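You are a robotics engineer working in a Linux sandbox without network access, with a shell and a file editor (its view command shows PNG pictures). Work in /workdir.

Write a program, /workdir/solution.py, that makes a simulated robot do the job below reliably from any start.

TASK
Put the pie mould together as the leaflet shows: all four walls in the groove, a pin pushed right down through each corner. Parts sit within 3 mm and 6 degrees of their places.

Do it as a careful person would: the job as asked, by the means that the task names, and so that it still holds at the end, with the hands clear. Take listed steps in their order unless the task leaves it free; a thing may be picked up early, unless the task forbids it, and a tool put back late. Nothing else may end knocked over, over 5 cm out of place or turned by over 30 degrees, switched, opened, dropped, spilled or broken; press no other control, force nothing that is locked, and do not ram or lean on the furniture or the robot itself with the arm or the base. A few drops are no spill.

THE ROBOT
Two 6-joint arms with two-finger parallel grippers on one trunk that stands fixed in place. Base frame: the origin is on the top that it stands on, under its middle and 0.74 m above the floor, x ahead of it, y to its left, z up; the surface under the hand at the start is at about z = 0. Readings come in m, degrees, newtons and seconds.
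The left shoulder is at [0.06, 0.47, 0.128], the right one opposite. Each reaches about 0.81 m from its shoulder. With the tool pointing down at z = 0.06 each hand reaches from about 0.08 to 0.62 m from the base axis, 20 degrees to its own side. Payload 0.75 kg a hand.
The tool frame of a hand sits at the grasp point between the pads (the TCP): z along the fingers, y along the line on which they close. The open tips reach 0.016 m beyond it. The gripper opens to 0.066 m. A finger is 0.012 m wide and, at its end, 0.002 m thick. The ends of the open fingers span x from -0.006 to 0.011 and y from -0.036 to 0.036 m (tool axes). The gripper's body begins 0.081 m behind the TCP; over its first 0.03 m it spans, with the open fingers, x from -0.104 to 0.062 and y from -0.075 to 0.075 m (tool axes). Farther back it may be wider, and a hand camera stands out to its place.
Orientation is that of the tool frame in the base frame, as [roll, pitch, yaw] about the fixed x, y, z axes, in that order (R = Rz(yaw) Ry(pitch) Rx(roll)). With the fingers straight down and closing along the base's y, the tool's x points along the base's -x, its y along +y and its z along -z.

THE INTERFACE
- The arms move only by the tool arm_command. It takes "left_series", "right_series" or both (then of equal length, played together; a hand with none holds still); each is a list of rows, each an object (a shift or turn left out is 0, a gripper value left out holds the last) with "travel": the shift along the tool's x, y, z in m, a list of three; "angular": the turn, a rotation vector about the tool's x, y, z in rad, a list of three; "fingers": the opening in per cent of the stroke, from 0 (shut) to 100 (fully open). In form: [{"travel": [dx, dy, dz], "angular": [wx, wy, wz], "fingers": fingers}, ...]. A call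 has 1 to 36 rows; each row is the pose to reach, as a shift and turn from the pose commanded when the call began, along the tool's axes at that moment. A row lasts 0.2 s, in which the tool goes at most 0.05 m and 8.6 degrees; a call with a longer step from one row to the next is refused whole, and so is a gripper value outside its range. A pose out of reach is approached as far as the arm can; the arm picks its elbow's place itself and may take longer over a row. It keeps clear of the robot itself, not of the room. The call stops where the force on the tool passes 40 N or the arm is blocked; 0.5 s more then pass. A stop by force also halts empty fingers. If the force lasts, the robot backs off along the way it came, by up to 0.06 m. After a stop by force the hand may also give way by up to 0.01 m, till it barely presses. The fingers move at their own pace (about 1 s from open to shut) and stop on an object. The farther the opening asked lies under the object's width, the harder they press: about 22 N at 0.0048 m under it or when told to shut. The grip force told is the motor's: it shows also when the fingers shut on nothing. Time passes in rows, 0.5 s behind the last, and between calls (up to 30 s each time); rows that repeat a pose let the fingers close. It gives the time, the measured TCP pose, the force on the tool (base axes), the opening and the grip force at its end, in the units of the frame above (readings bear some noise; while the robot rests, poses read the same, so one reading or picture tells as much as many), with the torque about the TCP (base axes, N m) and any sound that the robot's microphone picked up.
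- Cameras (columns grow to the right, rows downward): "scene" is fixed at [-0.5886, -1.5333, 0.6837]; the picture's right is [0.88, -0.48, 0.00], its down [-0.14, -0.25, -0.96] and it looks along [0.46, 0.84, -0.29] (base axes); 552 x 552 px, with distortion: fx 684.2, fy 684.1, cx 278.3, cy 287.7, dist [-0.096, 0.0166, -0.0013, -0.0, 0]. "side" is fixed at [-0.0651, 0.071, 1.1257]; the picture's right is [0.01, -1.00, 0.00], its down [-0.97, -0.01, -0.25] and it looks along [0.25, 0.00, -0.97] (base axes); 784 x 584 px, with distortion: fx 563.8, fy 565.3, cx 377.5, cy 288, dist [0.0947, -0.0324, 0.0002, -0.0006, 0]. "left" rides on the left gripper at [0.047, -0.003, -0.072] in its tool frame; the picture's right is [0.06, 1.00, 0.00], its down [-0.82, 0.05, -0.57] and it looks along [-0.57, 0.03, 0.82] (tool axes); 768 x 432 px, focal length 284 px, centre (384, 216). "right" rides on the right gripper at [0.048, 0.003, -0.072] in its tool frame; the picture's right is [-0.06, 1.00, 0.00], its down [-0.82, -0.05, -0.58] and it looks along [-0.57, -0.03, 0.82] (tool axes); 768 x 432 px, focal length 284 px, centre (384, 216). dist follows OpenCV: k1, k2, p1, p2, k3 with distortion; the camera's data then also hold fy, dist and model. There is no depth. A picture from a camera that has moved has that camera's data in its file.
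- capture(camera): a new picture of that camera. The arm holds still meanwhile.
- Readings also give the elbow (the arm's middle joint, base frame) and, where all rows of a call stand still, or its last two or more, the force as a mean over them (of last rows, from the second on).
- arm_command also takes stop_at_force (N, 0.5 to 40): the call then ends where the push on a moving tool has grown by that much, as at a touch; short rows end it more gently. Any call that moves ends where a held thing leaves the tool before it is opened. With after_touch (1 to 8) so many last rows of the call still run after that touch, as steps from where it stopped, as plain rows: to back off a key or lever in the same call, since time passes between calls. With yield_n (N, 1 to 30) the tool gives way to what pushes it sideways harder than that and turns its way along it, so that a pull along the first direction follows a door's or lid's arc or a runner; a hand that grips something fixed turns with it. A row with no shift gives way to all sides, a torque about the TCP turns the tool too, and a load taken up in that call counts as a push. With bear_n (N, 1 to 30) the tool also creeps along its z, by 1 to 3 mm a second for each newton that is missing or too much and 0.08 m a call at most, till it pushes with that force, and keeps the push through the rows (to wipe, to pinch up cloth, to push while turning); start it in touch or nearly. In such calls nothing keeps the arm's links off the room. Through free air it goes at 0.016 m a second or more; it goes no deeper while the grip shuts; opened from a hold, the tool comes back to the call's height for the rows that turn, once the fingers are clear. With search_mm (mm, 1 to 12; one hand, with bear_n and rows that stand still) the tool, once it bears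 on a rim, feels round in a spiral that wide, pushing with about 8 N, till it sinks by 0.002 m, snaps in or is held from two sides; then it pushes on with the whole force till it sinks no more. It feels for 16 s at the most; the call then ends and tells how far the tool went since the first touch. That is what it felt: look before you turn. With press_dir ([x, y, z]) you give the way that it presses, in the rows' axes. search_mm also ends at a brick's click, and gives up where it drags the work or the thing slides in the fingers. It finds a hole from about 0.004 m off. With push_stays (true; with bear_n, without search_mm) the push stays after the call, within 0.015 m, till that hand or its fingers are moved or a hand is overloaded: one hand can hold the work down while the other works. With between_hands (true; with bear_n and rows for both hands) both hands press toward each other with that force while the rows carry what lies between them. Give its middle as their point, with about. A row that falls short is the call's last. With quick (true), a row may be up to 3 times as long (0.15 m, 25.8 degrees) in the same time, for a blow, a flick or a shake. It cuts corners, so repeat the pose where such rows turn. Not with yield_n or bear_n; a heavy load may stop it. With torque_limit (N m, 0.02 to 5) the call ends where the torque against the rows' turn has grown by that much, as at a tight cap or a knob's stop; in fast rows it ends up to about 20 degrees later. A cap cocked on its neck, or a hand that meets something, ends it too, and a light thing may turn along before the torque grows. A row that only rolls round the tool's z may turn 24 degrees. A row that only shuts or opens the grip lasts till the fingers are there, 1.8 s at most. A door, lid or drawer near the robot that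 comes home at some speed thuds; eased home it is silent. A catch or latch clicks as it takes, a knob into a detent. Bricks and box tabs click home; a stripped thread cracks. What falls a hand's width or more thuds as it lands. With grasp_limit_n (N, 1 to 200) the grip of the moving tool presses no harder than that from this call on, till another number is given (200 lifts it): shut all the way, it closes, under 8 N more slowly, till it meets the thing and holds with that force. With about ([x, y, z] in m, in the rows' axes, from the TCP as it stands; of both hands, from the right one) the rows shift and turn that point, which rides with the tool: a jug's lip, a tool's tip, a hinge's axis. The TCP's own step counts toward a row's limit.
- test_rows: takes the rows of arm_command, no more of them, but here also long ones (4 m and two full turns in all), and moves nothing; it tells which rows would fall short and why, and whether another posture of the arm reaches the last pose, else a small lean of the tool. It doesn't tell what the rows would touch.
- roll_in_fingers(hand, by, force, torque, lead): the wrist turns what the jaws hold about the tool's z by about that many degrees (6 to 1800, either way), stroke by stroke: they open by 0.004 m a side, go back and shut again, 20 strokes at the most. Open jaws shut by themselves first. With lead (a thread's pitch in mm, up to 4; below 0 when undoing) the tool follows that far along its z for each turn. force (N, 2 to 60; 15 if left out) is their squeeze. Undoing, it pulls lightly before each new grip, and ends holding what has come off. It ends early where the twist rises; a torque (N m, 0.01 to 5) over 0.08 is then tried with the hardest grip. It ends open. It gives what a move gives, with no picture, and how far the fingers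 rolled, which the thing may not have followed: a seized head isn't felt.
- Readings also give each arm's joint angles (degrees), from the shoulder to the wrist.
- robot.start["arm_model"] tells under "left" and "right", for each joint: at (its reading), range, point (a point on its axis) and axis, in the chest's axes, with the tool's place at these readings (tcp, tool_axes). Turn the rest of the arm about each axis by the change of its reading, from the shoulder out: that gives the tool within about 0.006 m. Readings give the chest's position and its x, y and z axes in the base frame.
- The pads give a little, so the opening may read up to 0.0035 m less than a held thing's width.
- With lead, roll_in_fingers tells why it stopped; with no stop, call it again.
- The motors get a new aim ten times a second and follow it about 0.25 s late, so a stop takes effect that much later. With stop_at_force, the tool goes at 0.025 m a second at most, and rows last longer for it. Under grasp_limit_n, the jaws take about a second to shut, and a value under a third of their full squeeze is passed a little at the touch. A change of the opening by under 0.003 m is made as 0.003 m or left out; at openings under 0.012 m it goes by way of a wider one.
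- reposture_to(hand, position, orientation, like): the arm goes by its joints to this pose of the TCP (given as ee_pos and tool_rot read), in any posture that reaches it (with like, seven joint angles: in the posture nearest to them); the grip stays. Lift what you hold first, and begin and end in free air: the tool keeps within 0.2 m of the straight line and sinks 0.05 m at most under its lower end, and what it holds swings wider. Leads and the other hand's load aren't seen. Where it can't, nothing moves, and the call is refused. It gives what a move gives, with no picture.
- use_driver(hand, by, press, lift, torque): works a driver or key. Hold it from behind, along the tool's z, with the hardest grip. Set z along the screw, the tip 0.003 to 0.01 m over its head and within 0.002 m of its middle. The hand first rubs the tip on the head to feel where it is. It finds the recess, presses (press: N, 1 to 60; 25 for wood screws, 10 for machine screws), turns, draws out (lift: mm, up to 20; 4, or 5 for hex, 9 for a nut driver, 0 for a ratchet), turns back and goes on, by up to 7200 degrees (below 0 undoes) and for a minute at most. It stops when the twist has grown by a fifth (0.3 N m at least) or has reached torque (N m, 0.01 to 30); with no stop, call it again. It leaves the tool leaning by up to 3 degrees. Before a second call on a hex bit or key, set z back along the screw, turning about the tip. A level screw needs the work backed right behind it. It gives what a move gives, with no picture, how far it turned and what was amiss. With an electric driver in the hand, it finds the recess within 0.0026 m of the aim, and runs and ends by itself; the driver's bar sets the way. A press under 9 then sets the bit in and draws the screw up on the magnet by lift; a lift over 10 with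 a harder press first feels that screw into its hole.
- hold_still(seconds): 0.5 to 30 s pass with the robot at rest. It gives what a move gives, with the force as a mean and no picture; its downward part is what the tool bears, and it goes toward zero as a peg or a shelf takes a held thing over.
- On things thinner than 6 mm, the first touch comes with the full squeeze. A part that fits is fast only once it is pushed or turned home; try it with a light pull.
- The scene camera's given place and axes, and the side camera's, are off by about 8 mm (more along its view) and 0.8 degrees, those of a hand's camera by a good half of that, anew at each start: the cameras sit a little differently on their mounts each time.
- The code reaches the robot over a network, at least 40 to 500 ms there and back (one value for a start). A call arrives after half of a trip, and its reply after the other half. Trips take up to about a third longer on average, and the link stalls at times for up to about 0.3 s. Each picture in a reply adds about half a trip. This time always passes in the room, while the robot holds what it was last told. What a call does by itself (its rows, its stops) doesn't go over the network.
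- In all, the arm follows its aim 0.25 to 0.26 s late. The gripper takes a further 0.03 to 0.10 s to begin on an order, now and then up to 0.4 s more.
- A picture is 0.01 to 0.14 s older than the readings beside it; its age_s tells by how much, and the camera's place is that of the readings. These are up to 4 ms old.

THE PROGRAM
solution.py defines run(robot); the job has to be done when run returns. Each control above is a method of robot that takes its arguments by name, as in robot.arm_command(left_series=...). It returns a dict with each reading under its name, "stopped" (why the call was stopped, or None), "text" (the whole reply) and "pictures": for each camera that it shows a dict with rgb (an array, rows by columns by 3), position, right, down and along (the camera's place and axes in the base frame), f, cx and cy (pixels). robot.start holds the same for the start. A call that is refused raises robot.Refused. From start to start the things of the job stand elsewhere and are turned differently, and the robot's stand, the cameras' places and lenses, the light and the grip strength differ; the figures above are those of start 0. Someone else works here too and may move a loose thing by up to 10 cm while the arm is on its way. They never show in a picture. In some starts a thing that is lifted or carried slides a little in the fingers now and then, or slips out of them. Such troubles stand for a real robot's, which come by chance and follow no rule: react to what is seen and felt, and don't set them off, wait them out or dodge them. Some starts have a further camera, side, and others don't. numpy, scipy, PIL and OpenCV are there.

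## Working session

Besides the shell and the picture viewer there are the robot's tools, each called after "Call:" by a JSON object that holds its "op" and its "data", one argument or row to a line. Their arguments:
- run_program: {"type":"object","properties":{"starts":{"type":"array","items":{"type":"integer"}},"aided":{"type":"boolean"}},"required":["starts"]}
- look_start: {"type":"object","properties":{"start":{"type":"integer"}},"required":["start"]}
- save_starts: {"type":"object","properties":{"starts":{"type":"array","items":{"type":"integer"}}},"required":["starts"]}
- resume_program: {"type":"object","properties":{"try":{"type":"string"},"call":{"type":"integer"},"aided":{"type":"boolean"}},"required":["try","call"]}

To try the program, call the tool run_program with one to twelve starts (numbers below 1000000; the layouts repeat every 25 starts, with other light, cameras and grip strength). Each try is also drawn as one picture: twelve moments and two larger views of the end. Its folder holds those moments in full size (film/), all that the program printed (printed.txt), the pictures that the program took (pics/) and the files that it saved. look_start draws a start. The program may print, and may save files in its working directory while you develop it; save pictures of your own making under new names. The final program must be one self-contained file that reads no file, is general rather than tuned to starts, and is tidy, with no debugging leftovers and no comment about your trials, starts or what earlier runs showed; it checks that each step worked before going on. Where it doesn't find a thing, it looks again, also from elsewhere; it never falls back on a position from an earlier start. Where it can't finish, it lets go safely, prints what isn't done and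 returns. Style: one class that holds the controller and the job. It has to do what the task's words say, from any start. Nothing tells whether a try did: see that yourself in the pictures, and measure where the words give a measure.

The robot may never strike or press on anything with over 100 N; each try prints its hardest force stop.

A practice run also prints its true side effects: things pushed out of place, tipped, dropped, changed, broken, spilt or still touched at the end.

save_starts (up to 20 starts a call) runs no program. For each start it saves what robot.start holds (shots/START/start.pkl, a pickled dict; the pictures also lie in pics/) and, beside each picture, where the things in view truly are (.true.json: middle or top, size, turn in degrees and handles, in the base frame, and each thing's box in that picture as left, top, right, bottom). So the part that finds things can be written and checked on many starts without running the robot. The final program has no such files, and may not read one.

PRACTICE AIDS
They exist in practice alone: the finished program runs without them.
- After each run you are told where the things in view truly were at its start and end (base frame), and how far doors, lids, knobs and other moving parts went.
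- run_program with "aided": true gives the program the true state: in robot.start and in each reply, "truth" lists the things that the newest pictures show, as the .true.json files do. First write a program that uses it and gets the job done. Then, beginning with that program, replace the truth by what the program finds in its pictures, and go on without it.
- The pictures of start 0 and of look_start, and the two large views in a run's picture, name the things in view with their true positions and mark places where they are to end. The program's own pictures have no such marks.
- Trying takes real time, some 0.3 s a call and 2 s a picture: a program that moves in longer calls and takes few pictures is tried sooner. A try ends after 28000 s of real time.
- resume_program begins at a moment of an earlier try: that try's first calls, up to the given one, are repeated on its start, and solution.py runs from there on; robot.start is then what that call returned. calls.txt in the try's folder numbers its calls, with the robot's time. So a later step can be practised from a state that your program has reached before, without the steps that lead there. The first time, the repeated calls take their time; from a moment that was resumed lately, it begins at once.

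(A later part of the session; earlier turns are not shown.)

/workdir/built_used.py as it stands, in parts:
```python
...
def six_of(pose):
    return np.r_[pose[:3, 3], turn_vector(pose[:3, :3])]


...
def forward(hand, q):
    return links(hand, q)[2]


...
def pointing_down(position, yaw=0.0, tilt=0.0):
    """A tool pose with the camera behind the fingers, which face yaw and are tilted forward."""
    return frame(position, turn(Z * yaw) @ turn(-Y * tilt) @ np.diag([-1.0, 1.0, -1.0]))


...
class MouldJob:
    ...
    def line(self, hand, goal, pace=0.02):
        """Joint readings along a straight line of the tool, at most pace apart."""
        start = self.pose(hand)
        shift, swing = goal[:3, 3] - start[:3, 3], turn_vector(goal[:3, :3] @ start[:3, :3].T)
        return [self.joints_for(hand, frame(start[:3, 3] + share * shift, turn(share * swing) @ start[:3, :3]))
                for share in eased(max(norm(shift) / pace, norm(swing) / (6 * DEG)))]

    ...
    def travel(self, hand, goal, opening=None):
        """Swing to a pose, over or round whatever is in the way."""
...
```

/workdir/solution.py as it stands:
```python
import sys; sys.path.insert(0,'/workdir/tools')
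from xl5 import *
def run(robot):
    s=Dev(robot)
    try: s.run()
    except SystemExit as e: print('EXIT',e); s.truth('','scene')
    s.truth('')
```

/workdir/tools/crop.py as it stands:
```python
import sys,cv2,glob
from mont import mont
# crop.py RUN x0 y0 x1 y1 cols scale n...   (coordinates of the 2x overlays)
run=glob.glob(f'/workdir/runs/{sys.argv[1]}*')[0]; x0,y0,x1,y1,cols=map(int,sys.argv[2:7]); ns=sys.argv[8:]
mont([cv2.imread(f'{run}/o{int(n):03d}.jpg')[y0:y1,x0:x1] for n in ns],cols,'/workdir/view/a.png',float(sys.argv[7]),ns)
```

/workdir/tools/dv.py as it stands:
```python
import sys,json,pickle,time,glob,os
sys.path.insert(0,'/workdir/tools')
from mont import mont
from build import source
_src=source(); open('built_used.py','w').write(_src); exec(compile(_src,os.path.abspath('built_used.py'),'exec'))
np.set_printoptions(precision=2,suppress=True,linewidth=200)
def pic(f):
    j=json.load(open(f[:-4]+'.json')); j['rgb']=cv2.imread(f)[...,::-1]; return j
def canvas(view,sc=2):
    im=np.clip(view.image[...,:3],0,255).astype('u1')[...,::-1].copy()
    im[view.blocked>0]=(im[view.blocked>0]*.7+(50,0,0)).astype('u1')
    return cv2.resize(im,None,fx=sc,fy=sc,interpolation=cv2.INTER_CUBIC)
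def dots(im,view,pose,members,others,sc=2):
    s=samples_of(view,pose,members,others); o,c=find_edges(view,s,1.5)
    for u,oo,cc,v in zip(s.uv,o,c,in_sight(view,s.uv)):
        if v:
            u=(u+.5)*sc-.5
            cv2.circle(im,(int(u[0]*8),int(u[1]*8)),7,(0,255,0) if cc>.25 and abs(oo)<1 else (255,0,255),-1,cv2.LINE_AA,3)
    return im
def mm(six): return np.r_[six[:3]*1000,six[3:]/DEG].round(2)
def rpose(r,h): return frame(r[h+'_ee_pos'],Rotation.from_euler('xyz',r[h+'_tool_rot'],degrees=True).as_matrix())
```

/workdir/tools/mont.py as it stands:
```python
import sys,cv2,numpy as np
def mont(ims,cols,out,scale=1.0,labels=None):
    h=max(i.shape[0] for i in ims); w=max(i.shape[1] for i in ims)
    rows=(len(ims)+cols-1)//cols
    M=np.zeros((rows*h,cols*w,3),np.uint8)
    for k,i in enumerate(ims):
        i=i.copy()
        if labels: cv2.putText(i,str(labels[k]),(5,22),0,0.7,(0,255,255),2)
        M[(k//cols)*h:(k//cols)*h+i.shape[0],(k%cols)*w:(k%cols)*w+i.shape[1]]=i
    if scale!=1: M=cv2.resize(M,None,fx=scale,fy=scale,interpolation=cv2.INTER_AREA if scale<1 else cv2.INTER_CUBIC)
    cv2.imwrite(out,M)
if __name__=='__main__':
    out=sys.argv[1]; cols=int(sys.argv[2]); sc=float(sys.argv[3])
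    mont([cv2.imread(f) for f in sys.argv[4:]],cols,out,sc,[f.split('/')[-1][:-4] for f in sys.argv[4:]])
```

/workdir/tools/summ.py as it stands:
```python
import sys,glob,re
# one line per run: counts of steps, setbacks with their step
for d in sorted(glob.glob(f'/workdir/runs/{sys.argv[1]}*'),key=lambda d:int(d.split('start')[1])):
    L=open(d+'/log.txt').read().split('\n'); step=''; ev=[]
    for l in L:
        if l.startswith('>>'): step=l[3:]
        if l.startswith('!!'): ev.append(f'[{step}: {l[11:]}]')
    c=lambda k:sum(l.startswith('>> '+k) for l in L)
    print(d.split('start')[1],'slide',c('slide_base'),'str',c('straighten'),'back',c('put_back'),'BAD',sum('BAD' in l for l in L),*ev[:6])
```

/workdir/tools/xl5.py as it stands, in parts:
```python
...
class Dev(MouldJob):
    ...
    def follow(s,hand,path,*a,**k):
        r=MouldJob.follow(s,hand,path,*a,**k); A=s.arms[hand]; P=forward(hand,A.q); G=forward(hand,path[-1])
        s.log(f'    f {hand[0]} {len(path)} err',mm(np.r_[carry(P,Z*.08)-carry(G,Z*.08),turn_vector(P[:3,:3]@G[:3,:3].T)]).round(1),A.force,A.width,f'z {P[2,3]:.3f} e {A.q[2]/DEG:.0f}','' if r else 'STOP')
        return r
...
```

Call:
{"op": "run_program", "data": {
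  "starts": [60,64,65,66,67,68,69,70,71,72,73,74],
  "aided": true
}}

```text
start 60: the program ran to its end; ended at 819 s after 390 calls; force stops 0; side effects: none; picture: runs/028_start60/film.png
truly, at the start (base frame, m): mould base middle [0.209, 0.012, 0.007], turned -86.0 degrees; short mould wall middle [0.167, -0.207, 0.052], turned -115.0 degrees; long mould wall middle [0.003, 0.22, 0.052], turned -111.0 degrees; short mould wall middle [0.221, -0.232, 0.052], turned -115.0 degrees; long mould wall middle [0.059, 0.198, 0.052], turned -111.0 degrees; corner pin middle [0.049, -0.097, 0.058], turned -84.0 degrees; corner pin middle [0.052, -0.142, 0.058], turned -84.0 degrees; corner pin middle [0.056, -0.187, 0.058], turned -84.0 degrees; corner pin middle [0.062, -0.235, 0.058], turned -84.0 degrees; leaflet middle [0.443, -0.001, 0.133], turned -107.0 degrees; narrow rack middle [0.194, -0.219, 0.015], turned -115.0 degrees; pin block middle [0.056, -0.166, 0.018], turned -84.0 degrees; wide rack middle [0.031, 0.209, 0.015], turned -111.0 degrees
truly, at the end (base frame, m): mould base middle [0.161, -0.03, 0.007], turned -75.0 degrees; short mould wall middle [0.137, 0.058, 0.044], turned -165.0 degrees; long mould wall middle [0.12, -0.042, 0.044], turned -75.0 degrees; short mould wall middle [0.186, -0.119, 0.044], turned -164.0 degrees; long mould wall middle [0.197, -0.021, 0.044], turned -75.0 degrees; corner pin middle [0.15, -0.128, 0.056], turned -75.0 degrees; corner pin middle [0.173, 0.067, 0.058], turned -76.0 degrees; corner pin middle [0.221, -0.111, 0.058], turned -75.0 degrees; corner pin middle [0.084, 0.065, 0.044], turned -1.0 degrees; narrow rack middle [0.194, -0.219, 0.015], turned -115.0 degrees
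The mould is together.

start 64: the program ran to its end; ended at 792 s after 434 calls; force stops 0; side effects: none; picture: runs/028_start64/film.png
truly, at the start (base frame, m): mould base middle [0.151, 0.016, 0.007], turned 104.0 degrees; short mould wall middle [-0.004, 0.257, 0.052], turned 91.0 degrees; long mould wall middle [0.111, -0.226, 0.052], turned 91.0 degrees; short mould wall middle [-0.064, 0.255, 0.052], turned 91.0 degrees; long mould wall middle [0.051, -0.227, 0.052], turned 91.0 degrees; corner pin middle [0.115, 0.182, 0.058], turned 77.0 degrees; corner pin middle [0.128, 0.225, 0.058], turned 77.0 degrees; corner pin middle [0.138, 0.269, 0.058], turned 77.0 degrees; corner pin middle [0.149, 0.315, 0.058], turned 77.0 degrees; pin block middle [0.132, 0.248, 0.018], turned 77.0 degrees; wide rack middle [0.081, -0.226, 0.015], turned 91.0 degrees; narrow rack middle [-0.034, 0.256, 0.015], turned 91.0 degrees
truly, at the end (base frame, m): mould base middle [0.178, 0.046, 0.007], turned 63.0 degrees; short mould wall middle [0.137, -0.036, 0.044], turned 152.0 degrees; long mould wall middle [0.211, 0.029, 0.044], turned 63.0 degrees; short mould wall middle [0.22, 0.128, 0.044], turned 153.0 degrees; long mould wall middle [0.145, 0.064, 0.044], turned 63.0 degrees; corner pin middle [0.187, 0.145, 0.058], turned 61.0 degrees; corner pin middle [0.169, -0.054, 0.058], turned 68.0 degrees; corner pin middle [0.252, 0.111, 0.058], turned 63.0 degrees; corner pin middle [0.104, -0.018, 0.058], turned 62.0 degrees; pin block middle [0.131, 0.25, 0.018], turned 77.0 degrees; wide rack middle [0.081, -0.226, 0.015], turned 91.0 degrees
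Setback: pin 4 does not go down.
Setback: pin 4 does not go down.
Setback: pin 4 does not go down.
The mould is together.

start 65: the program ran to its end; ended at 768 s after 421 calls; force stops 0; side effects: none; picture: runs/028_start65/film.png
truly, at the start (base frame, m): mould base middle [0.151, 0.003, 0.007], turned -100.0 degrees; short mould wall middle [0.153, -0.262, 0.052], turned -60.0 degrees; long mould wall middle [0.085, 0.24, 0.052], turned -65.0 degrees; short mould wall middle [0.204, -0.232, 0.052], turned -60.0 degrees; long mould wall middle [0.139, 0.265, 0.052], turned -65.0 degrees; corner pin middle [0.005, -0.178, 0.058], turned -78.0 degrees; corner pin middle [0.012, -0.223, 0.058], turned -78.0 degrees; corner pin middle [0.021, -0.267, 0.058], turned -78.0 degrees; corner pin middle [0.031, -0.314, 0.058], turned -78.0 degrees; leaflet middle [0.368, -0.029, 0.133], turned -89.0 degrees; narrow rack middle [0.179, -0.247, 0.015], turned -60.0 degrees; wide rack middle [0.112, 0.253, 0.015], turned -65.0 degrees; pin block middle [0.018, -0.246, 0.018], turned -78.0 degrees
truly, at the end (base frame, m): mould base middle [0.114, -0.056, 0.007], turned -100.0 degrees; short mould wall middle [0.13, 0.035, 0.044], turned -10.0 degrees; long mould wall middle [0.078, -0.049, 0.044], turned -100.0 degrees; short mould wall middle [0.098, -0.147, 0.044], turned -10.0 degrees; long mould wall middle [0.151, -0.062, 0.044], turned -100.0 degrees; corner pin middle [0.062, -0.139, 0.058], turned -100.0 degrees; corner pin middle [0.167, 0.029, 0.058], turned -99.0 degrees; corner pin middle [0.135, -0.152, 0.058], turned -100.0 degrees; corner pin middle [0.094, 0.042, 0.058], turned -100.0 degrees; narrow rack middle [0.179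, -0.247, 0.015], turned -59.0 degrees; wide rack middle [0.113, 0.253, 0.015], turned -65.0 degrees; pin block middle [0.019, -0.249, 0.018], turned -78.0 degrees
Setback: the fingers missed the lip of the base.
The mould is together.

start 66: the program ran to its end; ended at 941 s after 469 calls; force stops 0; side effects: none; picture: runs/028_start66/film.png
truly, at the start (base frame, m): mould base middle [0.153, 0.056, 0.007], turned 74.0 degrees; short mould wall middle [0.003, 0.259, 0.052], turned 61.0 degrees; long mould wall middle [0.131, -0.243, 0.052], turned 66.0 degrees; short mould wall middle [-0.05, 0.288, 0.052], turned 61.0 degrees; long mould wall middle [0.077, -0.219, 0.052], turned 66.0 degrees; corner pin middle [0.188, 0.287, 0.058], turned 70.0 degrees; corner pin middle [0.206, 0.328, 0.058], turned 70.0 degrees; corner pin middle [0.222, 0.37, 0.058], turned 70.0 degrees; corner pin middle [0.238, 0.415, 0.058], turned 70.0 degrees; pin block middle [0.213, 0.351, 0.018], turned 70.0 degrees; wide rack middle [0.104, -0.231, 0.015], turned 66.0 degrees; narrow rack middle [-0.024, 0.274, 0.015], turned 61.0 degrees
truly, at the end (base frame, m): mould base middle [0.153, 0.06, 0.007], turned 74.0 degrees; short mould wall middle [0.128, -0.028, 0.044], turned 164.0 degrees; long mould wall middle [0.189, 0.05, 0.044], turned 74.0 degrees; short mould wall middle [0.178, 0.149, 0.044], turned 164.0 degrees; long mould wall middle [0.117, 0.071, 0.044], turned 74.0 degrees; corner pin middle [0.143, 0.16, 0.058], turned 74.0 degrees; corner pin middle [0.164, -0.038, 0.058], turned 74.0 degrees; corner pin middle [0.213, 0.139, 0.058], turned 73.0 degrees; corner pin middle [0.092, -0.017, 0.058], turned -106.0 degrees; pin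 block middle [0.209, 0.353, 0.018], turned 71.0 degrees; wide rack middle [0.103, -0.23, 0.015], turned 65.0 degrees
Setback: long wall 2 does not go down into the groove.
Setback: long wall 2 does not go down into the groove.
The mould is together.

start 67: the program ran to its end; ended at 211 s after 118 calls; force stops 0; side effects: none; picture: runs/028_start67/film.png
truly, at the start (base frame, m): mould base middle [0.075, 0.132, 0.007], turned 12.0 degrees; short mould wall middle [0.085, 0.306, 0.052], turned 122.0 degrees; long mould wall middle [0.259, -0.109, 0.052], turned 107.0 degrees; short mould wall middle [0.034, 0.275, 0.052], turned 122.0 degrees; long mould wall middle [0.202, -0.127, 0.052], turned 107.0 degrees; corner pin middle [0.235, 0.258, 0.058], turned 75.0 degrees; corner pin middle [0.249, 0.3, 0.058], turned 75.0 degrees; corner pin middle [0.261, 0.344, 0.058], turned 75.0 degrees; corner pin middle [0.273, 0.39, 0.058], turned 75.0 degrees; pin block middle [0.254, 0.324, 0.018], turned 75.0 degrees; narrow rack middle [0.06, 0.291, 0.015], turned 122.0 degrees; wide rack middle [0.23, -0.118, 0.015], turned 107.0 degrees
truly, at the end (base frame, m): mould base middle [0.098, 0.09, 0.007], turned -78.0 degrees; short mould wall middle [0.085, 0.306, 0.052], turned 122.0 degrees; long mould wall middle [0.259, -0.109, 0.052], turned 107.0 degrees; short mould wall middle [0.115, 0.099, 0.02], turned 85.0 degrees; long mould wall middle [0.202, -0.127, 0.052], turned 107.0 degrees; corner pin middle [0.235, 0.258, 0.058], turned 75.0 degrees; corner pin middle [0.249, 0.3, 0.058], turned 75.0 degrees; corner pin middle [0.261, 0.344, 0.058], turned 75.0 degrees; corner pin middle [0.273, 0.39, 0.058], turned 75.0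 degrees; pin block middle [0.254, 0.324, 0.018], turned 75.0 degrees; narrow rack middle [0.06, 0.291, 0.015], turned 122.0 degrees
Setback: short wall 1 has slipped out of the fingers.
Setback: short wall 1 is not in its place in the narrow rack.
Setback: short wall 1 is not in its place in the narrow rack.
Setback: short wall 1 is not in its place in the narrow rack.
Setback: short wall 1 is not in its place in the narrow rack.
Setback: short wall 1 is not in its place in the narrow rack.
Setback: short wall 1 is not in its place in the narrow rack.
Setback: short wall 1 is not in its place in the narrow rack.
Setback: short wall 1 is not in its place in the narrow rack.
Not finished: a short wall could not be put in.

start 68: the program ran to its end; ended at 1020 s after 422 calls; force stops 0; side effects: pm end is still touched; picture: runs/028_start68/film.png
truly, at the start (base frame, m): mould base middle [0.114, 0.137, 0.007], turned -11.0 degrees; short mould wall middle [0.093, 0.29, 0.052], turned 95.0 degrees; long mould wall middle [0.115, -0.26, 0.052], turned 63.0 degrees; short mould wall middle [0.033, 0.285, 0.052], turned 95.0 degrees; long mould wall middle [0.061, -0.232, 0.052], turned 63.0 degrees; corner pin middle [0.187, 0.284, 0.058], turned 58.0 degrees; corner pin middle [0.213, 0.321, 0.058], turned 58.0 degrees; corner pin middle [0.236, 0.36, 0.058], turned 58.0 degrees; corner pin middle [0.261, 0.401, 0.058], turned 58.0 degrees; pin block middle [0.224, 0.342, 0.018], turned 58.0 degrees; narrow rack middle [0.063, 0.287, 0.015], turned 95.0 degrees; wide rack middle [0.088, -0.246, 0.015], turned 63.0 degrees
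truly, at the end (base frame, m): mould base middle [0.121, 0.094, 0.007], turned -80.0 degrees; short mould wall middle [0.461, 0.329, 0.326], turned 151.0 degrees; long mould wall middle [0.115, -0.26, 0.052], turned 63.0 degrees; short mould wall middle [0.106, 0.184, 0.044], turned 10.0 degrees; long mould wall middle [0.061, -0.232, 0.052], turned 63.0 degrees; corner pin middle [0.187, 0.284, 0.058], turned 58.0 degrees; corner pin middle [0.213, 0.321, 0.058], turned 58.0 degrees; corner pin middle [0.236, 0.36, 0.058], turned 58.0 degrees; corner pin middle [0.261, 0.401, 0.058], turned 58.0 degrees; pin block middle [0.224, 0.342, 0.018], turned 58.0 degrees; wide rack middle [0.088, -0.246, 0.015], turned 63.0 degrees
Setback: the base is not where it was.
Setback: short wall 2 does not go down into the groove.
Setback: short wall 2 does not go down into the groove.
Setback: short wall 2 does not go down into the groove.
Setback: short wall 2 does not go down into the groove.
Setback: short wall 2 does not go down into the groove.
Setback: short wall 2 does not go down into the groove.
Setback: short wall 2 does not go down into the groove.
Setback: short wall 2 does not go down into the groove.
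Setback: short wall 2 does not go down into the groove.
Not finished: a short wall could not be put in.

start 69: the program crashed; ended at 933 s after 411 calls; force stops 0; side effects: pm pin is still touched; picture: runs/028_start69/film.png
truly, at the start (base frame, m): mould base middle [0.171, 0.08, 0.007], turned 63.0 degrees; short mould wall middle [0.045, 0.304, 0.052], turned 105.0 degrees; long mould wall middle [0.195, -0.233, 0.052], turned 62.0 degrees; short mould wall middle [-0.013, 0.288, 0.052], turned 105.0 degrees; long mould wall middle [0.142, -0.205, 0.052], turned 62.0 degrees; corner pin middle [0.202, 0.25, 0.058], turned 66.0 degrees; corner pin middle [0.223, 0.29, 0.058], turned 66.0 degrees; corner pin middle [0.242, 0.331, 0.058], turned 66.0 degrees; corner pin middle [0.261, 0.375, 0.058], turned 66.0 degrees; pin block middle [0.232, 0.313, 0.018], turned 66.0 degrees; wide rack middle [0.169, -0.219, 0.015], turned 62.0 degrees; narrow rack middle [0.016, 0.296, 0.015], turned 105.0 degrees
truly, at the end (base frame, m): mould base middle [0.173, 0.076, 0.007], turned 65.0 degrees; short mould wall middle [0.134, -0.007, 0.044], turned 155.0 degrees; long mould wall middle [0.207, 0.06, 0.044], turned 65.0 degrees; short mould wall middle [0.215, 0.163, 0.044], turned 155.0 degrees; long mould wall middle [0.139, 0.094, 0.044], turned 65.0 degrees; corner pin middle [0.173, 0.224, 0.088], turned -85.0 degrees; corner pin middle [0.223, 0.289, 0.058], turned 66.0 degrees; corner pin middle [0.241, 0.33, 0.058], turned 66.0 degrees; corner pin middle [0.261, 0.374, 0.058], turned 66.0 degrees; pin block middle [0.231, 0.312, 0.018], turned 66.0 degrees; narrow rack middle [0.016, 0.296, 0.015], turned 105.0 degrees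; leaflet middle [-0.179, 0.078, 0.133], turned 87.0 degrees; wide rack middle [0.169, -0.22, 0.015], turned 63.0 degrees
Setback: short wall 2 does not go down into the groove.
Setback: short wall 1 has tipped.
Setback: short wall 1 has tipped.
Setback: pin 1 does not go back into the pin block.
Setback: short wall 1 has tipped.
Setback: row 1 steps farther than a row can; nothing moved.
Not finished: row 1 steps farther than a row can; nothing moved.
Traceback (most recent call last):
  File "solution.py", line 5, in run
    try: s.run()
         ~~~~~^^
  File "/workdir/runs/028_start69/built_used.py", line 1266, in run
    self.park(hand)
    ~~~~~~~~~^^^^^^
  File "/workdir/runs/028_start69/built_used.py", line 784, in park
    self.travel(hand, RESTS[hand])
    ~~~~~~~~~~~^^^^^^^^^^^^^^^^^^^
  File "/workdir/runs/028_start69/built_used.py", line 779, in travel
    return self.follow(hand, [self.joints_for(hand, pose) for pose in routes[costs.argmin()]], opening)
           ~~~~~~~~~~~^^^^^^^^^^^^^^^^^^^^^^^^^^^^^^^^^^^^^^^^^^^^^^^^^^^^^^^^^^^^^^^^^^^^^^^^^^^^^^^^^
  File "/workdir/tools/xl5.py", line 34, in follow
    r=MouldJob.follow(s,hand,path,*a,**k); A=s.arms[hand]; P=forward(hand,A.q); G=forward(hand,path[-1])
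  File "/workdir/runs/028_start69/built_used.py", line 698, in follow
    if not all(self.command(hand, rows, opening) for rows in calls):
           ~~~^^^^^^^^^^^^^^^^^^^^^^^^^^^^^^^^^^^^^^^^^^^^^^^^^^^^^
  File "/workdir/runs/028_start69/built_used.py", line 698, in <genexpr>
    if not all(self.command(hand, rows, opening) for rows in calls):
               ~~~~~~~~~~~~^^^^^^^^^^^^^^^^^^^^^
  File "/workdir/runs/028_start69/built_used.py", line 667, in command
    reply = self.robot.arm_command(**{hand + '_series': rows})
Refused: row 1 steps farther than a row can; nothing moved

start 70: the program ran to its end; ended at 282 s after 128 calls; force stops 0; side effects: none; picture: runs/028_start70/film.png
truly, at the start (base frame, m): mould base middle [0.268, 0.069, 0.007], turned -106.0 degrees; short mould wall middle [0.227, -0.17, 0.052], turned -76.0 degrees; long mould wall middle [0.034, 0.254, 0.052], turned -101.0 degrees; short mould wall middle [0.285, -0.156, 0.052], turned -76.0 degrees; long mould wall middle [0.093, 0.242, 0.052], turned -101.0 degrees; corner pin middle [0.07, -0.138, 0.058], turned -77.0 degrees; corner pin middle [0.077, -0.182, 0.058], turned -77.0 degrees; corner pin middle [0.088, -0.226, 0.058], turned -77.0 degrees; corner pin middle [0.099, -0.272, 0.058], turned -77.0 degrees; narrow rack middle [0.256, -0.163, 0.015], turned -76.0 degrees; leaflet middle [0.489, 0.149, 0.133], turned -92.0 degrees; pin block middle [0.084, -0.205, 0.018], turned -77.0 degrees; wide rack middle [0.064, 0.248, 0.015], turned -101.0 degrees
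truly, at the end (base frame, m): mould base middle [0.148, -0.014, 0.007], turned -66.0 degrees; short mould wall middle [0.11, 0.074, 0.044], turned -156.0 degrees; long mould wall middle [0.034, 0.254, 0.052], turned -101.0 degrees; short mould wall middle [0.284, -0.156, 0.052], turned -76.0 degrees; long mould wall middle [0.093, 0.242, 0.052], turned -101.0 degrees; corner pin middle [0.07, -0.138, 0.058], turned -77.0 degrees; corner pin middle [0.077, -0.182, 0.058], turned -77.0 degrees; corner pin middle [0.088, -0.226, 0.058], turned -77.0 degrees; corner pin middle [0.099, -0.272, 0.058], turned -77.0 degrees; wide rack middle [0.064, 0.248, 0.015], turned -101.0 degrees; narrow rack middle [0.254, -0.164, 0.015], turned -76.0 degrees; leaflet middle [0.489, 0.149, 0.133], turned -92.0 degrees; pin block middle [0.084, -0.205, 0.018], turned -77.0 degrees
Setback: short wall 1 has slipped out of the fingers.
Setback: short wall 1 is not in its place in the narrow rack.
Setback: short wall 1 is not in its place in the narrow rack.
Setback: short wall 1 is not in its place in the narrow rack.
Setback: short wall 1 is not in its place in the narrow rack.
Setback: short wall 1 is not in its place in the narrow rack.
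Setback: short wall 1 is not in its place in the narrow rack.
Setback: short wall 1 is not in its place in the narrow rack.
Setback: short wall 1 is not in its place in the narrow rack.
Not finished: a short wall could not be put in.

start 71: the program ran to its end; ended at 874 s after 451 calls; force stops 0; side effects: pm side is still touched; pm pin is still touched; picture: runs/028_start71/film.png
truly, at the start (base frame, m): mould base middle [0.206, 0.099, 0.007], turned -3.0 degrees; short mould wall middle [0.059, 0.254, 0.052], turned 89.0 degrees; long mould wall middle [0.213, -0.24, 0.052], turned 92.0 degrees; short mould wall middle [-0.001, 0.256, 0.052], turned 89.0 degrees; long mould wall middle [0.153, -0.242, 0.052], turned 92.0 degrees; corner pin middle [0.317, 0.209, 0.058], turned 117.0 degrees; corner pin middle [0.299, 0.251, 0.058], turned 117.0 degrees; corner pin middle [0.278, 0.291, 0.058], turned 117.0 degrees; corner pin middle [0.256, 0.333, 0.058], turned 117.0 degrees; pin block middle [0.286, 0.271, 0.018], turned 117.0 degrees; wide rack middle [0.183, -0.241, 0.015], turned 92.0 degrees; narrow rack middle [0.029, 0.255, 0.015], turned 89.0 degrees
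truly, at the end (base frame, m): mould base middle [0.096, 0.072, 0.007], turned -61.0 degrees; short mould wall middle [0.141, -0.008, 0.044], turned 29.0 degrees; long mould wall middle [0.128, 0.09, 0.044], turned 119.0 degrees; short mould wall middle [0.049, 0.155, 0.044], turned 29.0 degrees; long mould wall middle [0.024, 0.055, 0.043], turned 126.0 degrees; corner pin middle [0.243, 0.465, 0.26], turned -179.0 degrees; corner pin middle [0.295, 0.26, 0.058], turned 118.0 degrees; corner pin middle [0.276, 0.298, 0.058], turned 117.0 degrees; corner pin middle [0.254, 0.34, 0.058], turned 118.0 degrees; pin block middle [0.284, 0.278, 0.018], turned 117.0 degrees; wide rack middle [0.178, -0.242, 0.015], turned 92.0 degrees; narrow rack middle [0.029, 0.255, 0.015], turned 89.0 degrees
Setback: the base is not where it was.
Setback: short wall 1 has tipped.
Setback: pin 1 does not go back into the pin block.
Setback: the fingers missed long wall 1.
Setback: the fingers missed long wall 1.
Setback: the fingers missed long wall 1.
Setback: the fingers missed long wall 1.
Setback: the fingers missed long wall 1.
Setback: the fingers missed long wall 1.
Setback: the fingers missed long wall 1.
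Not finished: a pin could not be put in.

start 72: the program ran to its end; ended at 998 s after 513 calls; force stops 0; side effects: none; picture: runs/028_start72/film.png
truly, at the start (base frame, m): mould base middle [0.19, 0.116, 0.007], turned -4.0 degrees; short mould wall middle [0.189, -0.179, 0.052], turned -98.0 degrees; long mould wall middle [0.186, 0.377, 0.052], turned -109.0 degrees; short mould wall middle [0.249, -0.188, 0.052], turned -98.0 degrees; long mould wall middle [0.243, 0.357, 0.052], turned -109.0 degrees; corner pin middle [0.1, -0.13, 0.058], turned -118.0 degrees; corner pin middle [0.077, -0.169, 0.058], turned -118.0 degrees; corner pin middle [0.055, -0.208, 0.058], turned -118.0 degrees; corner pin middle [0.033, -0.25, 0.058], turned -118.0 degrees; wide rack middle [0.214, 0.367, 0.015], turned -109.0 degrees; narrow rack middle [0.219, -0.184, 0.015], turned -98.0 degrees
truly, at the end (base frame, m): mould base middle [0.174, -0.03, 0.007], turned -13.0 degrees; short mould wall middle [0.264, -0.051, 0.044], turned -103.0 degrees; long mould wall middle [0.183, 0.006, 0.044], turned -13.0 degrees; short mould wall middle [0.084, -0.01, 0.044], turned -103.0 degrees; long mould wall middle [0.166, -0.066, 0.044], turned -13.0 degrees; corner pin middle [0.092, 0.026, 0.058], turned -13.0 degrees; corner pin middle [0.255, -0.087, 0.058], turned 169.0 degrees; corner pin middle [0.077, -0.046, 0.058], turned -12.0 degrees; corner pin middle [0.272, -0.015, 0.058], turned 168.0 degrees; wide rack middle [0.213, 0.367, 0.015], turned -109.0 degrees; narrow rack middle [0.218, -0.184, 0.015], turned -98.0 degrees
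Setback: pin 2 does not go down.
Setback: pin 2 does not go down.
Setback: pin 3 does not go down.
The mould is together.

start 73: the program ran to its end; ended at 1204 s after 542 calls; force stops 0; side effects: pm pin is still touched; picture: runs/028_start73/film.png
truly, at the start (base frame, m): mould base middle [0.179, 0.019, 0.007], turned 91.0 degrees; short mould wall middle [0.175, -0.151, 0.052], turned -94.0 degrees; long mould wall middle [0.155, 0.311, 0.052], turned -107.0 degrees; short mould wall middle [0.235, -0.155, 0.052], turned -94.0 degrees; long mould wall middle [0.213, 0.294, 0.052], turned -107.0 degrees; corner pin middle [0.091, -0.154, 0.058], turned -112.0 degrees; corner pin middle [0.072, -0.195, 0.058], turned -112.0 degrees; corner pin middle [0.055, -0.237, 0.058], turned -112.0 degrees; corner pin middle [0.037, -0.281, 0.058], turned -112.0 degrees; leaflet middle [0.451, 0.011, 0.133], turned -71.0 degrees; narrow rack middle [0.205, -0.153, 0.015], turned -94.0 degrees; wide rack middle [0.184, 0.303, 0.015], turned -107.0 degrees; pin block middle [0.064, -0.218, 0.018], turned -112.0 degrees
truly, at the end (base frame, m): mould base middle [0.172, -0.017, 0.007], turned 171.0 degrees; short mould wall middle [0.082, -0.001, 0.044], turned -99.0 degrees; long mould wall middle [0.167, -0.052, 0.044], turned -9.0 degrees; short mould wall middle [0.263, -0.03, 0.044], turned -99.0 degrees; long mould wall middle [0.178, 0.02, 0.044], turned -9.0 degrees; corner pin middle [0.091, -0.154, 0.058], turned -112.0 degrees; corner pin middle [0.071, -0.195, 0.058], turned -112.0 degrees; corner pin middle [0.054, -0.237, 0.058], turned -112.0 degrees; corner pin middle [0.297, -0.454, 0.242], turned -179.0 degrees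; wide rack middle [0.182, 0.303, 0.015], turned -106.0 degrees; narrow rack middle [0.205, -0.153, 0.015], turned -95.0 degrees; pin block middle [0.063, -0.218, 0.018], turned -112.0 degrees
Setback: pin 1 does not go down.
Setback: pin 1 does not go down.
Setback: pin 1 does not go down.
Setback: pin 1 does not go down.
Setback: pin 1 does not go down.
Setback: pin 1 does not go down.
Setback: pin 1 does not go down.
Setback: pin 1 does not go down.
Setback: pin 1 does not go down.
Not finished: a pin could not be put in.

start 74: the program ran to its end; ended at 692 s after 372 calls; force stops 0; side effects: none; picture: runs/028_start74/film.png
truly, at the start (base frame, m): mould base middle [0.214, 0.006, 0.007], turned -103.0 degrees; short mould wall middle [0.156, -0.266, 0.052], turned -97.0 degrees; long mould wall middle [-0.004, 0.203, 0.052], turned -73.0 degrees; short mould wall middle [0.216, -0.273, 0.052], turned -97.0 degrees; long mould wall middle [0.053, 0.221, 0.052], turned -73.0 degrees; corner pin middle [0.015, -0.113, 0.058], turned -67.0 degrees; corner pin middle [0.03, -0.156, 0.058], turned -67.0 degrees; corner pin middle [0.048, -0.197, 0.058], turned -67.0 degrees; corner pin middle [0.066, -0.241, 0.058], turned -67.0 degrees; leaflet middle [0.404, -0.013, 0.133], turned -91.0 degrees; narrow rack middle [0.186, -0.27, 0.015], turned -97.0 degrees; pin block middle [0.041, -0.177, 0.018], turned -67.0 degrees; wide rack middle [0.025, 0.212, 0.015], turned -73.0 degrees
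truly, at the end (base frame, m): mould base middle [0.152, -0.059, 0.007], turned -93.0 degrees; short mould wall middle [0.157, 0.033, 0.044], turned 176.0 degrees; long mould wall middle [0.115, -0.057, 0.044], turned -93.0 degrees; short mould wall middle [0.147, -0.151, 0.044], turned 177.0 degrees; long mould wall middle [0.188, -0.061, 0.044], turned -93.0 degrees; corner pin middle [0.11, -0.149, 0.058], turned -93.0 degrees; corner pin middle [0.193, 0.03, 0.058], turned -92.0 degrees; corner pin middle [0.183, -0.153, 0.058], turned -93.0 degrees; corner pin middle [0.12, 0.034, 0.058], turned -93.0 degrees; narrow rack middle [0.184, -0.27, 0.015], turned -97.0 degrees
The mould is together.
```

```bash
cd /workdir
python tools/summ.py 028 | cut -c1-220; for s in 67 70; do cut -c1-130 runs/028_start$s/log.txt | tr -s ' ' | grep -v search | grep -B22 -m1 '!! SET' | cut -c1-110; done
```

```text
60 slide 1 str 3 back 0 BAD 5
64 slide 1 str 2 back 0 BAD 6 [seat_pin left pin 4: pin 4 does not go down] [seat_pin left pin 4: pin 4 does not go down] [seat_pin left pin 4: pin 4 does not go down]
65 slide 2 str 2 back 0 BAD 1 [slide_base right: the fingers missed the lip of the base]
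66 slide 0 str 4 back 0 BAD 1 [seat_wall right long wall 2: long wall 2 does not go down into the groove] [seat_wall right long wall 2: long wall 2 does not go down into the groove]
67 slide 1 str 0 back 0 BAD 24 [seat_wall left short wall 1: short wall 1 has slipped out of the fingers] [fetch left short wall 1: short wall 1 is not in its place in the narrow rack] [fetch left short wall 1: short wal
68 slide 2 str 0 back 0 BAD 2 [slide_base left: the base is not where it was] [seat_wall left short wall 2: short wall 2 does not go down into the groove] [seat_wall left short wall 2: short wall 2 does not go down into 
69 slide 0 str 6 back 2 BAD 4 [seat_wall left short wall 2: short wall 2 does not go down into the groove] [seat_pin left pin 1: short wall 1 has tipped] [seat_pin left pin 1: short wall 1 has tipped] [put_back left: pin
70 slide 1 str 0 back 0 BAD 24 [seat_wall right short wall 1: short wall 1 has slipped out of the fingers] [fetch right short wall 1: short wall 1 is not in its place in the narrow rack] [fetch right short wall 1: short 
71 slide 2 str 11 back 1 BAD 16 [slide_base left: the base is not where it was] [seat_pin left pin 1: short wall 1 has tipped] [put_back left: pin 1 does not go back into the pin block] [straighten long wall 1: the finge
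72 slide 1 str 4 back 0 BAD 1 [seat_pin right pin 2: pin 2 does not go down] [seat_pin right pin 2: pin 2 does not go down] [seat_pin right pin 3: pin 3 does not go down]
73 slide 1 str 3 back 0 BAD 1 [seat_pin right pin 1: pin 1 does not go down] [seat_pin right pin 1: pin 1 does not go down] [seat_pin right pin 1: pin 1 does not go down] [seat_pin right pin 1: pin 1 does not go down] [s
74 slide 1 str 2 back 0 BAD 2
 f l 15 err [-1.2 -0.5 0.2 -0.1 0.1 0. ] [ 0.4 -0.6 -1.4] 0.0108 z 0.126 e 99 
 o9 l base m 0.73 n 181 |x| 1.3 d [-0.6 -0.8 0. -1.1 0. 0.1] 
>> fetch left short wall 1
 f l 15 err [-3.8 -0.5 0.6 -0.8 0.1 -0.6] [-0.4 -2.4 0.4] 0.0338 z 0.173 e 131 
 o10 l narrow rack m 0.70 n 293 |x| 1.8 d [-3.7 3.4 0.3 -0.2 -0. 0.2] 
 o10 l short wall 1 m 0.75 n 104 |x| 0.1 d [-0. 0.1 0. 0. -0. 0. ] 
 f l 9 err [ 2.6 2.4 -1.1 0.3 0.3 0.4] [ 0.3 -1.5 0.9] 0.0338 z 0.121 e 138 
 f l 3 err [ 2.4 -1.6 1.2 -0.3 -0. 1.1] [ 0.9 1.2 -1.4] 0.0338 z 0.123 e 138 
 f l 3 err [ 0.8 -0.8 -0.1 0.1 -0.1 -0.2] [-0.3 -0.1 -0.6] 0.0338 z 0.122 e 138 
 o11 l narrow rack m 0.63 n 269 |x| 0.4 d [ 0.2 -0.1 0.3 -0.2 -0. -0. ] 
 o11 l short wall 1 m 0.66 n 102 |x| 0.5 d [-0.1 0. 0. -0. 0.1 0.1] 
 f l 7 err [ 0.4 -1.5 2.4 -0.4 0.2 0. ] [ 0.1 -0.7 1.1] 0.0338 z 0.092 e 142 
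 f l 3 err [ 0.6 0.5 -0.6 0.2 -0.3 0.2] [-0.5 0.5 0.7] 0.0338 z 0.089 e 143 
 o12 l narrow rack m 0.52 n 250 |x| 0.4 d [-0.2 -0.1 0.3 -0.1 -0. 0.1] 
 o12 l short wall 1 m 0.52 n 105 |x| 0.3 d [-0. 0. 0. 0. 0. -0.] 
 f l 3 err [ 0.1 0.3 -0.6 0. -0. 0. ] [ 0.1 -0.6 0.9] 0.0338 z 0.088 e 143 
 trim [ 0. 0.3 0.6 -0. -0.1 0. ]
 grip l (0, 6) 0.0019 [ 0.7 -0.2 5.1]
 f l 14 err [-1.1 0.1 -0.7 -0.1 -0.1 -0.5] [ 0. -0.5 -1.2] 0.0019 z 0.142 e 135 
 o13 l short wall 1 m 0.55 n 72 |x| 0.3 d [ 0.2 -0.2 -0. -0.1 0.1 0.2] 
 f l 6 err [-0.6 -0.9 -1.5 -0.1 0. -0.4] [ 0.4 0. -2.6] 0.0019 z 0.191 e 127 
>> seat_wall left short wall 1
!! SETBACK short wall 1 has slipped out of the fingers
 f r 6 err [-1.8 -1.7 -1.8 -0.2 0. 0.7] [-0.5 -0.2 -2.2] 0.0018 z 0.181 e 111 
>> seat_wall right short wall 1
 f r 30 err [ 4.2 -3. -6.5 -1.2 -0.7 -0.3] [ 0.2 -4.3 -0.9] 0.0018 z 0.120 e 60 
 o14 r base m 0.78 n 111 |x| 2.3 d [ 6.4 10.2 1.4 -0.1 -0.1 0.6] 
 o14 r short wall 1 m 0.64 n 59 |x| 2.4 d [ 5.4 -0. -12.6 0. -3.2 0. ] 
REL short wall 1 [ 19.2 -10.7 29.2 -1.4 -3. -0.8]
 f r 5 err [-1.2 0.8 -1. 0.1 -0.3 -0. ] [-0.8 -4.1 -1.4] 0.0018 z 0.124 e 58 
 o15 r base m 0.77 n 114 |x| 0.5 d [-0.2 0.7 0. -0. 0. -0. ] 
 o15 r short wall 1 m 0.58 n 60 |x| 0.3 d [ 0. -0. -0.1 0. 0. -0. ] 
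REL short wall 1 [-0.2 1.4 33.7 -0.1 -0.2 -0.1]
 f r 4 err [-2.6 1.2 1.9 0.3 0.2 -0.2] [-0.3 0.8 1. ] 0.0018 z 0.113 e 60 
 f r 3 err [-1.1 -1.2 -2.6 -0.4 0.2 0.3] [-0.7 1.1 0.4] 0.0018 z 0.108 e 61 
 f r 3 err [ 0.3 -1.1 -2.3 -0.4 -0. 0.1] [-0.3 -0.2 -2.6] 0.0018 z 0.108 e 61 
 f r 3 err [ 0.5 -1.3 -1. -0.2 -0.1 0. ] [ 0.3 -0.3 -2.2] 0.0018 z 0.110 e 61 
 o16 r base m 0.80 n 125 |x| 0.4 d [ 0.1 0.2 0.2 -0.1 -0. 0. ] 
 o16 r short wall 1 m 0.58 n 60 |x| 0.3 d [ 0. 0. -0.1 0. 0. -0. ] 
REL short wall 1 [ 0.2 -1.6 18.7 -0.3 0.2 0. ]
 f r 3 err [-0. 1.1 0.7 0.2 0. -0.1] [-0.8 0.9 -2.1] 0.0018 z 0.110 e 61 
 f r 3 err [ 0.2 2.9 3.2 0.8 -0. 0.1] [-0.4 3.8 -0.2] 0.0018 z 0.113 e 61 
 f r 3 err [-0.7 -1.1 -0. -0.3 0.1 0.1] [-0.6 3. -1.9] 0.0018 z 0.113 e 61 
 f r 3 err [-0.4 -0.2 0.2 -0. 0.1 0.1] [ 0.7 -0.4 -1.7] 0.0018 z 0.114 e 61 
 trim [-0.3 -0.3 6.7 0.1 0.3 0.1]
!! SETBACK short wall 1 has slipped out of the fingers
```

```bash
cd /workdir; cat > tools/seg.sh <<'E'
# seg.sh RUN 'pattern' nth lines : log lines from the nth match on, compact
cut -c1-135 /workdir/runs/$1*/log.txt | tr -s ' ' | sed 's/\[ /[/g; s/ \]/]/g; s/ wall / /g' | grep -v -e search -e '^truth' | awk -v n=$3 "/$2/{c++} c>=n" | awk '/^ f/{last=$0; next} {if(last!="")print last; last=""; print}' | head -$4
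E
sh tools/seg.sh 028_start68 '>> seat_wall left short 2' 1 48
```

```text
>> seat_wall left short 2
 f l 21 err [-1.4 0.4 -8.1 0.8 0.2 0.] [0.2 3.4 -0.8] 0.002 z 0.118 e 76 
 o27 l base m 0.70 n 219 |x| 0.6 d [0.4 0.6 1.1 -0.1 -0.3 -0.] 
 o27 l short 2 m 0.50 n 59 |x| 0.3 d [0.2 -0.1 0.2 -0.1 -0.2 0.] 
REL short 2 [0.4 -0.4 41.6 -0.4 0. 0.1]
 f l 3 err [-0.6 0.9 -0.4 0.5 0.1 -0.] [-0.9 -1.4 0.] 0.002 z 0.111 e 77 
 o28 l base m 0.68 n 213 |x| 0.6 d [0.2 -0.3 0.2 0.1 -0.1 -0.] 
 o28 l short 2 m 0.49 n 60 |x| 0.1 d [-0. -0. 0. -0. 0. -0.] 
REL short 2 [0.7 -0.7 34.6 -0.4 0. -0.]
 f l 18 err [0.3 1.9 3. -0.1 -0.7 93.3] [0.4 -3. -0.4] 0.002 z 0.099 e 80 
 o29 l base m 0.69 n 131 |x| 0.9 d [1. 0.7 0.6 0.3 -0.6 0.4] 
 o29 l short 2 m 0.57 n 68 |x| 0.2 d [0. 0. -0.1 0. -0. -0.] 
REL short 2 [0.3 -0.7 23.2 -0.7 1.9 -87.2]
 f l 3 err [-5.7 0. -1.9 5.8 1.5 -90.] [1.4 -3.2 -0.6] 0.002 z 0.097 e 80 
 trim [-5.4 0.7 5.9 2.8 -3.2 -90.]
 f l 10 err [-5.1 -4. 15.6 0.7 -2.6 -28.7] [-0.2 0.8 6.7] 0.002 z 0.089 e 79 
 o30 l base m 0.61 n 210 |x| 1.5 d [0.5 0.3 0.7 1.2 -0.5 -0.2] 
 o30 l short 2 m 0.50 n 69 |x| 0.8 d [0.1 0.4 -1. 0.4 -0.2 -0.1] 
REL short 2 [5.9 3.4 12.7 -0.6 4.2 -28.6]
 f l 30 err [-5.6 -4.9 22.1 -0.4 -2.4 -28.6] [-0.9 3. -0.1] 0.002 z 0.097 e 79 
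 o31 l base m 0.66 n 202 |x| 0.6 d [-0.1 -0.5 0.1 0.2 -0. -0.1] 
 o31 l short 2 m 0.53 n 68 |x| 0.4 d [-0.2 -0.2 -0. -0.2 0.2 -0.] 
REL short 2 [7.4 4.5 20.1 0.6 2.2 -28.5]
 f l 30 err [-3.9 -5.5 13.7 0.5 -2.8 -28.5] [1.1 -0.1 0.2] 0.002 z 0.089 e 78 
 o32 l base m 0.59 n 219 |x| 0.4 d [0.2 0.4 -0.1 0.1 0. 0.] 
 o32 l short 2 m 0.50 n 71 |x| 0.0 d [-0. -0. -0. 0. 0. -0.] 
REL short 2 [5. 5.7 11.9 -0.3 2.9 -28.5]
!! SETBACK short 2 does not go down into the groove
 f l 13 err [-6.4 -6.7 17.6 -0.2 1.2 -25.7] [0.9 0.6 -2.6] 0.002 z 0.192 e 60 
>> seat_wall left short 2
 f l 14 err [-9.2 -5.4 14. 0.6 -2.1 -28.7] [1.3 -5.1 -0.3] 0.002 z 0.141 e 72 
 o33 l base m 0.70 n 216 |x| 1.2 d [0.2 0.3 0.7 0.7 -0.4 -0.] 
 o33 l short 2 m 0.57 n 56 |x| 0.4 d [-0.6 -0. 1. -0. 0.9 0.] 
REL short 2 [11.8 3.6 64.9 -0.6 1.8 -28.6]
 f l 7 err [-6.3 -5.9 15.5 0.7 -2.6 -28.7] [-0.5 0.1 -0.1] 0.002 z 0.126 e 74 
 o34 l base m 0.73 n 182 |x| 0.6 d [0.3 0.6 0.1 0.3 -0.2 -0.] 
 o34 l short 2 m 0.52 n 60 |x| 0.1 d [0. 0. -0. -0. -0. -0.] 
REL short 2 [7.5 5.1 50.8 -0.5 3. -28.7]
 f l 7 err [-5.8 -6. 17.9 0.2 -2.4 -28.6] [0.4 -0.9 -0.8] 0.002 z 0.114 e 76 
 o35 l base m 0.70 n 190 |x| 0.5 d [0.3 0.5 0.1 0.2 -0.1 -0.1] 
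 o35 l short 2 m 0.54 n 63 |x| 0.1 d [0. 0. -0. 0. -0. -0.] 
REL short 2 [6.8 5.5 38. -0.1 2.6 -28.5]
 f l 3 err [16.3 10.3 1.8 3.8 -2.2 -26.5] [0. 1.1 -2.2] 0.002 z 0.116 e 76 
 trim [16. 9.6 25. 4.7 -5.8 -26.2]
 f l 11 err [-4.7 -6.2 15.1 0.5 -2.6 -28.7] [-0.7 -0.9 6.6] 0.002 z 0.089 e 79 
 o36 l base m 0.59 n 217 |x| 0.7 d [0.6 0.9 -0. 0.4 -0.1 -0.2] 
 o36 l short 2 m 0.55 n 65 |x| 0.6 d [-0.1 0.5 -0.4 0.4 0.1 -0.2] 
REL short 2 [5. 5.7 13. -0.8 3.2 -28.7]
```

```bash
cd /workdir; sh tools/seg.sh 028_start73 '>> seat_pin' 1 45
```

```text
>> seat_pin right pin 1
 f r 30 err [0.8 1.4 -1.5 -0.2 0.7 -0.2] [-1.5 -4.7 -2.1] 0.0029 z 0.213 e 65 
 o71 r base m 0.84 n 89 |x| 0.6 d [-0.2 -1.5 -0.2 -0.4 0. 0.1] 
 o71 r pin 1 m 0.56 n 55 |x| 0.3 d [0.4 0.1 -0.7 0.1 -0. 0.1] 
REL pin 1 [-71.3 -26.3 103.6 0.8 -0.8 -0.2]
 f r 9 err [0.2 0.8 -1. 0.1 0. 0.2] [0.5 3.6 0.7] 0.0029 z 0.203 e 77 
 o72 r base m 0.72 n 61 |x| 0.5 d [0.7 -1. -0.2 -0.2 -0. -0.] 
 o72 r short 1 m 0.64 n 43 |x| 0.4 d [-0.1 -0. 0.1 0.2 0. -0.1] 
 o72 r long 1 m 0.56 n 48 |x| 0.2 d [-0.1 0. -0. -0.2 -0. -0.1] 
REL short 1 [0.6 0. 0. 0.2 0. -0.]
REL long 1 [0.3 -0. 0. -0.2 -0. -0.]
 f r 4 err [-0.1 -0.6 0.5 -0. -0.2 -0.] [1.4 3.7 1.] 0.0029 z 0.192 e 79 
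 o73 r base m 0.68 n 55 |x| 0.3 d [0.1 -0.2 -0. -0. 0. 0.1] 
 o73 r long 1 m 0.60 n 48 |x| 0.4 d [0.2 0.1 0.1 -0. 0. -0.1] 
 o73 r pin 1 m 0.60 n 39 |x| 0.7 d [0.1 -0.1 -0.5 0. 0.2 -0.1] 
REL long 1 [0.4 -0. 0. -0.2 -0. -0.]
REL pin 1 [0.1 1.6 83.1 0. 0.3 -0.1]
 f r 3 err [-0.2 -0.6 0.1 -0.1 0. 0.] [0.2 0.4 1.2] 0.0029 z 0.193 e 79 
 trim [-0.2 -0.6 0.2 -0.1 -0.3 0.]
 f r 9 err [0.4 1.3 1.2 0.3 -0.3 0.1] [0.6 0.5 0.5] 0.0029 z 0.179 e 81 
 o74 r base m 0.68 n 58 |x| 0.2 d [-0.3 0. 0.2 -0. 0.1 0.1] 
 o74 r short 1 m 0.69 n 67 |x| 1.1 d [-1.1 -0.1 0.2 0.3 -0.1 -0.2] 
REL short 1 [-0.5 -0. 0. 0.4 -0. -0.1]
 f r 10 err [0.4 1.8 1.6 0.2 -0.1 0.2] [0.1 0.6 0.8] 0.0029 z 0.161 e 84 
 o75 r base m 0.64 n 62 |x| 0.4 d [0.2 -0.5 -0.1 0. 0. 0.1] 
 o75 r short 1 m 0.57 n 51 |x| 0.4 d [0. -0. 0.2 0.5 -0.1 -0.1] 
REL short 1 [-0.5 0. 0. 0.4 -0. -0.]
 f r 11 err [0.8 1.8 1. 0.6 -0.2 0.1] [-0.3 0.9 1.9] 0.0029 z 0.140 e 87 
 o76 r base m 0.67 n 55 |x| 0.4 d [-0.4 -0.2 -0.1 -0.1 0.1 0.1] 
 o76 r short 1 m 0.58 n 45 |x| 1.0 d [1.1 -0. -0.2 1. 0.1 -0.1] 
REL short 1 [0.5 -0. -0. 1. 0. -0.]
 f r 17 err [0.3 1.8 19.1 0.8 0. 0.1] [-0.4 0.1 1.2] 0.0029 z 0.124 e 89 
 o77 r base m 0.68 n 55 |x| 0.3 d [-0.2 0.1 0. -0.1 0.1 -0.] 
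 o77 r short 1 m 0.59 n 47 |x| 0.5 d [0.2 -0. 0. 1.5 0. -0.] 
REL short 1 [0.8 -0. 0. 1.5 0. -0.]
 f r 30 err [1.4 1.8 21.7 0.6 -0.4 0.3] [-0.2 0.4 1.3] 0.0029 z 0.127 e 89 
 o78 r base m 0.68 n 59 |x| 0.4 d [-0. 0. 0.1 -0.1 0.1 0.2] 
 o78 r short 1 m 0.58 n 45 |x| 0.8 d [0.2 -0. 0. 2. -0.1 0.2] 
REL short 1 [1. -0. -0. 1.9 -0. 0.1]
!! SETBACK pin 1 does not go down
 f r 12 err [-1.8 2.5 25.6 1.2 0. 0.4] [0.3 -0.4 -2.] 0.0029 z 0.225 e 74 
>> oversee left ['short 1', 'short 2', 'long 1', 'long 2']
 f l 33 err [-6.8 0.1 -5.9 1. 0.2 -0.] [-0.1 3.7 -2.] 0.0659 z 0.188 e 64 
 o79 l base m 0.64 n 123 |x| 0.7 d [-0.1 -0.5 -1.1 0. -0.2 -0.2] 
 o79 l short 1 m 0.50 n 55 |x| 0.7 d [0. -0. -0.1 2.3 -0. 0.] 
```

```bash
cd /workdir; cat > tools/x9.py <<'E'
from xl5 import *
class T(Dev):
    def build(s):
        h='right'
        s.follow(h,s.line(h,RESTS[h]))
        def test(P):
            st=six_of(inv(forward(h,s.arms[h].aim))@P).tolist()
            return s.robot.test_rows(right_series=[{'travel':st[:3],'angular':st[3:]}])
        for P in (pointing_down((.075,-.04,.105),170*DEG),pointing_down((.075,-.04,.105),-9*DEG),pointing_down((.2,0,.105),-110*DEG),pointing_down((.2,.2,.2),90*DEG)):
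            r=test(P); print({k:v for k,v in r.items() if k not in('text',)}.keys(), r['text'][:600])
        s.travel(h,pointing_down((.13,-.06,.2),170*DEG))
        old=s.robot.arm_command
        def ac(**k):
            r=old(**k); print('AC',r['stopped'],[l for l in r['text'].split('\n') if not l.startswith(('left','right','chest','clock'))]); return r
        class R: 
            arm_command=staticmethod(ac); Refused=s.robot.Refused
        s.robot=R
        s.follow(h,s.line(h,pointing_down((.04,-.04,.13),170*DEG),.01))
        s.follow(h,s.line(h,pointing_down((.15,-.06,.2),170*DEG),.01))
        raise SystemExit
def run(robot):
    try: T(robot).run()
    except SystemExit: pass
E
echo "import sys; sys.path.insert(0,'/workdir/tools')
from x9 import run" > solution.py; python -c "import solution"
```

```text
(no output)
```

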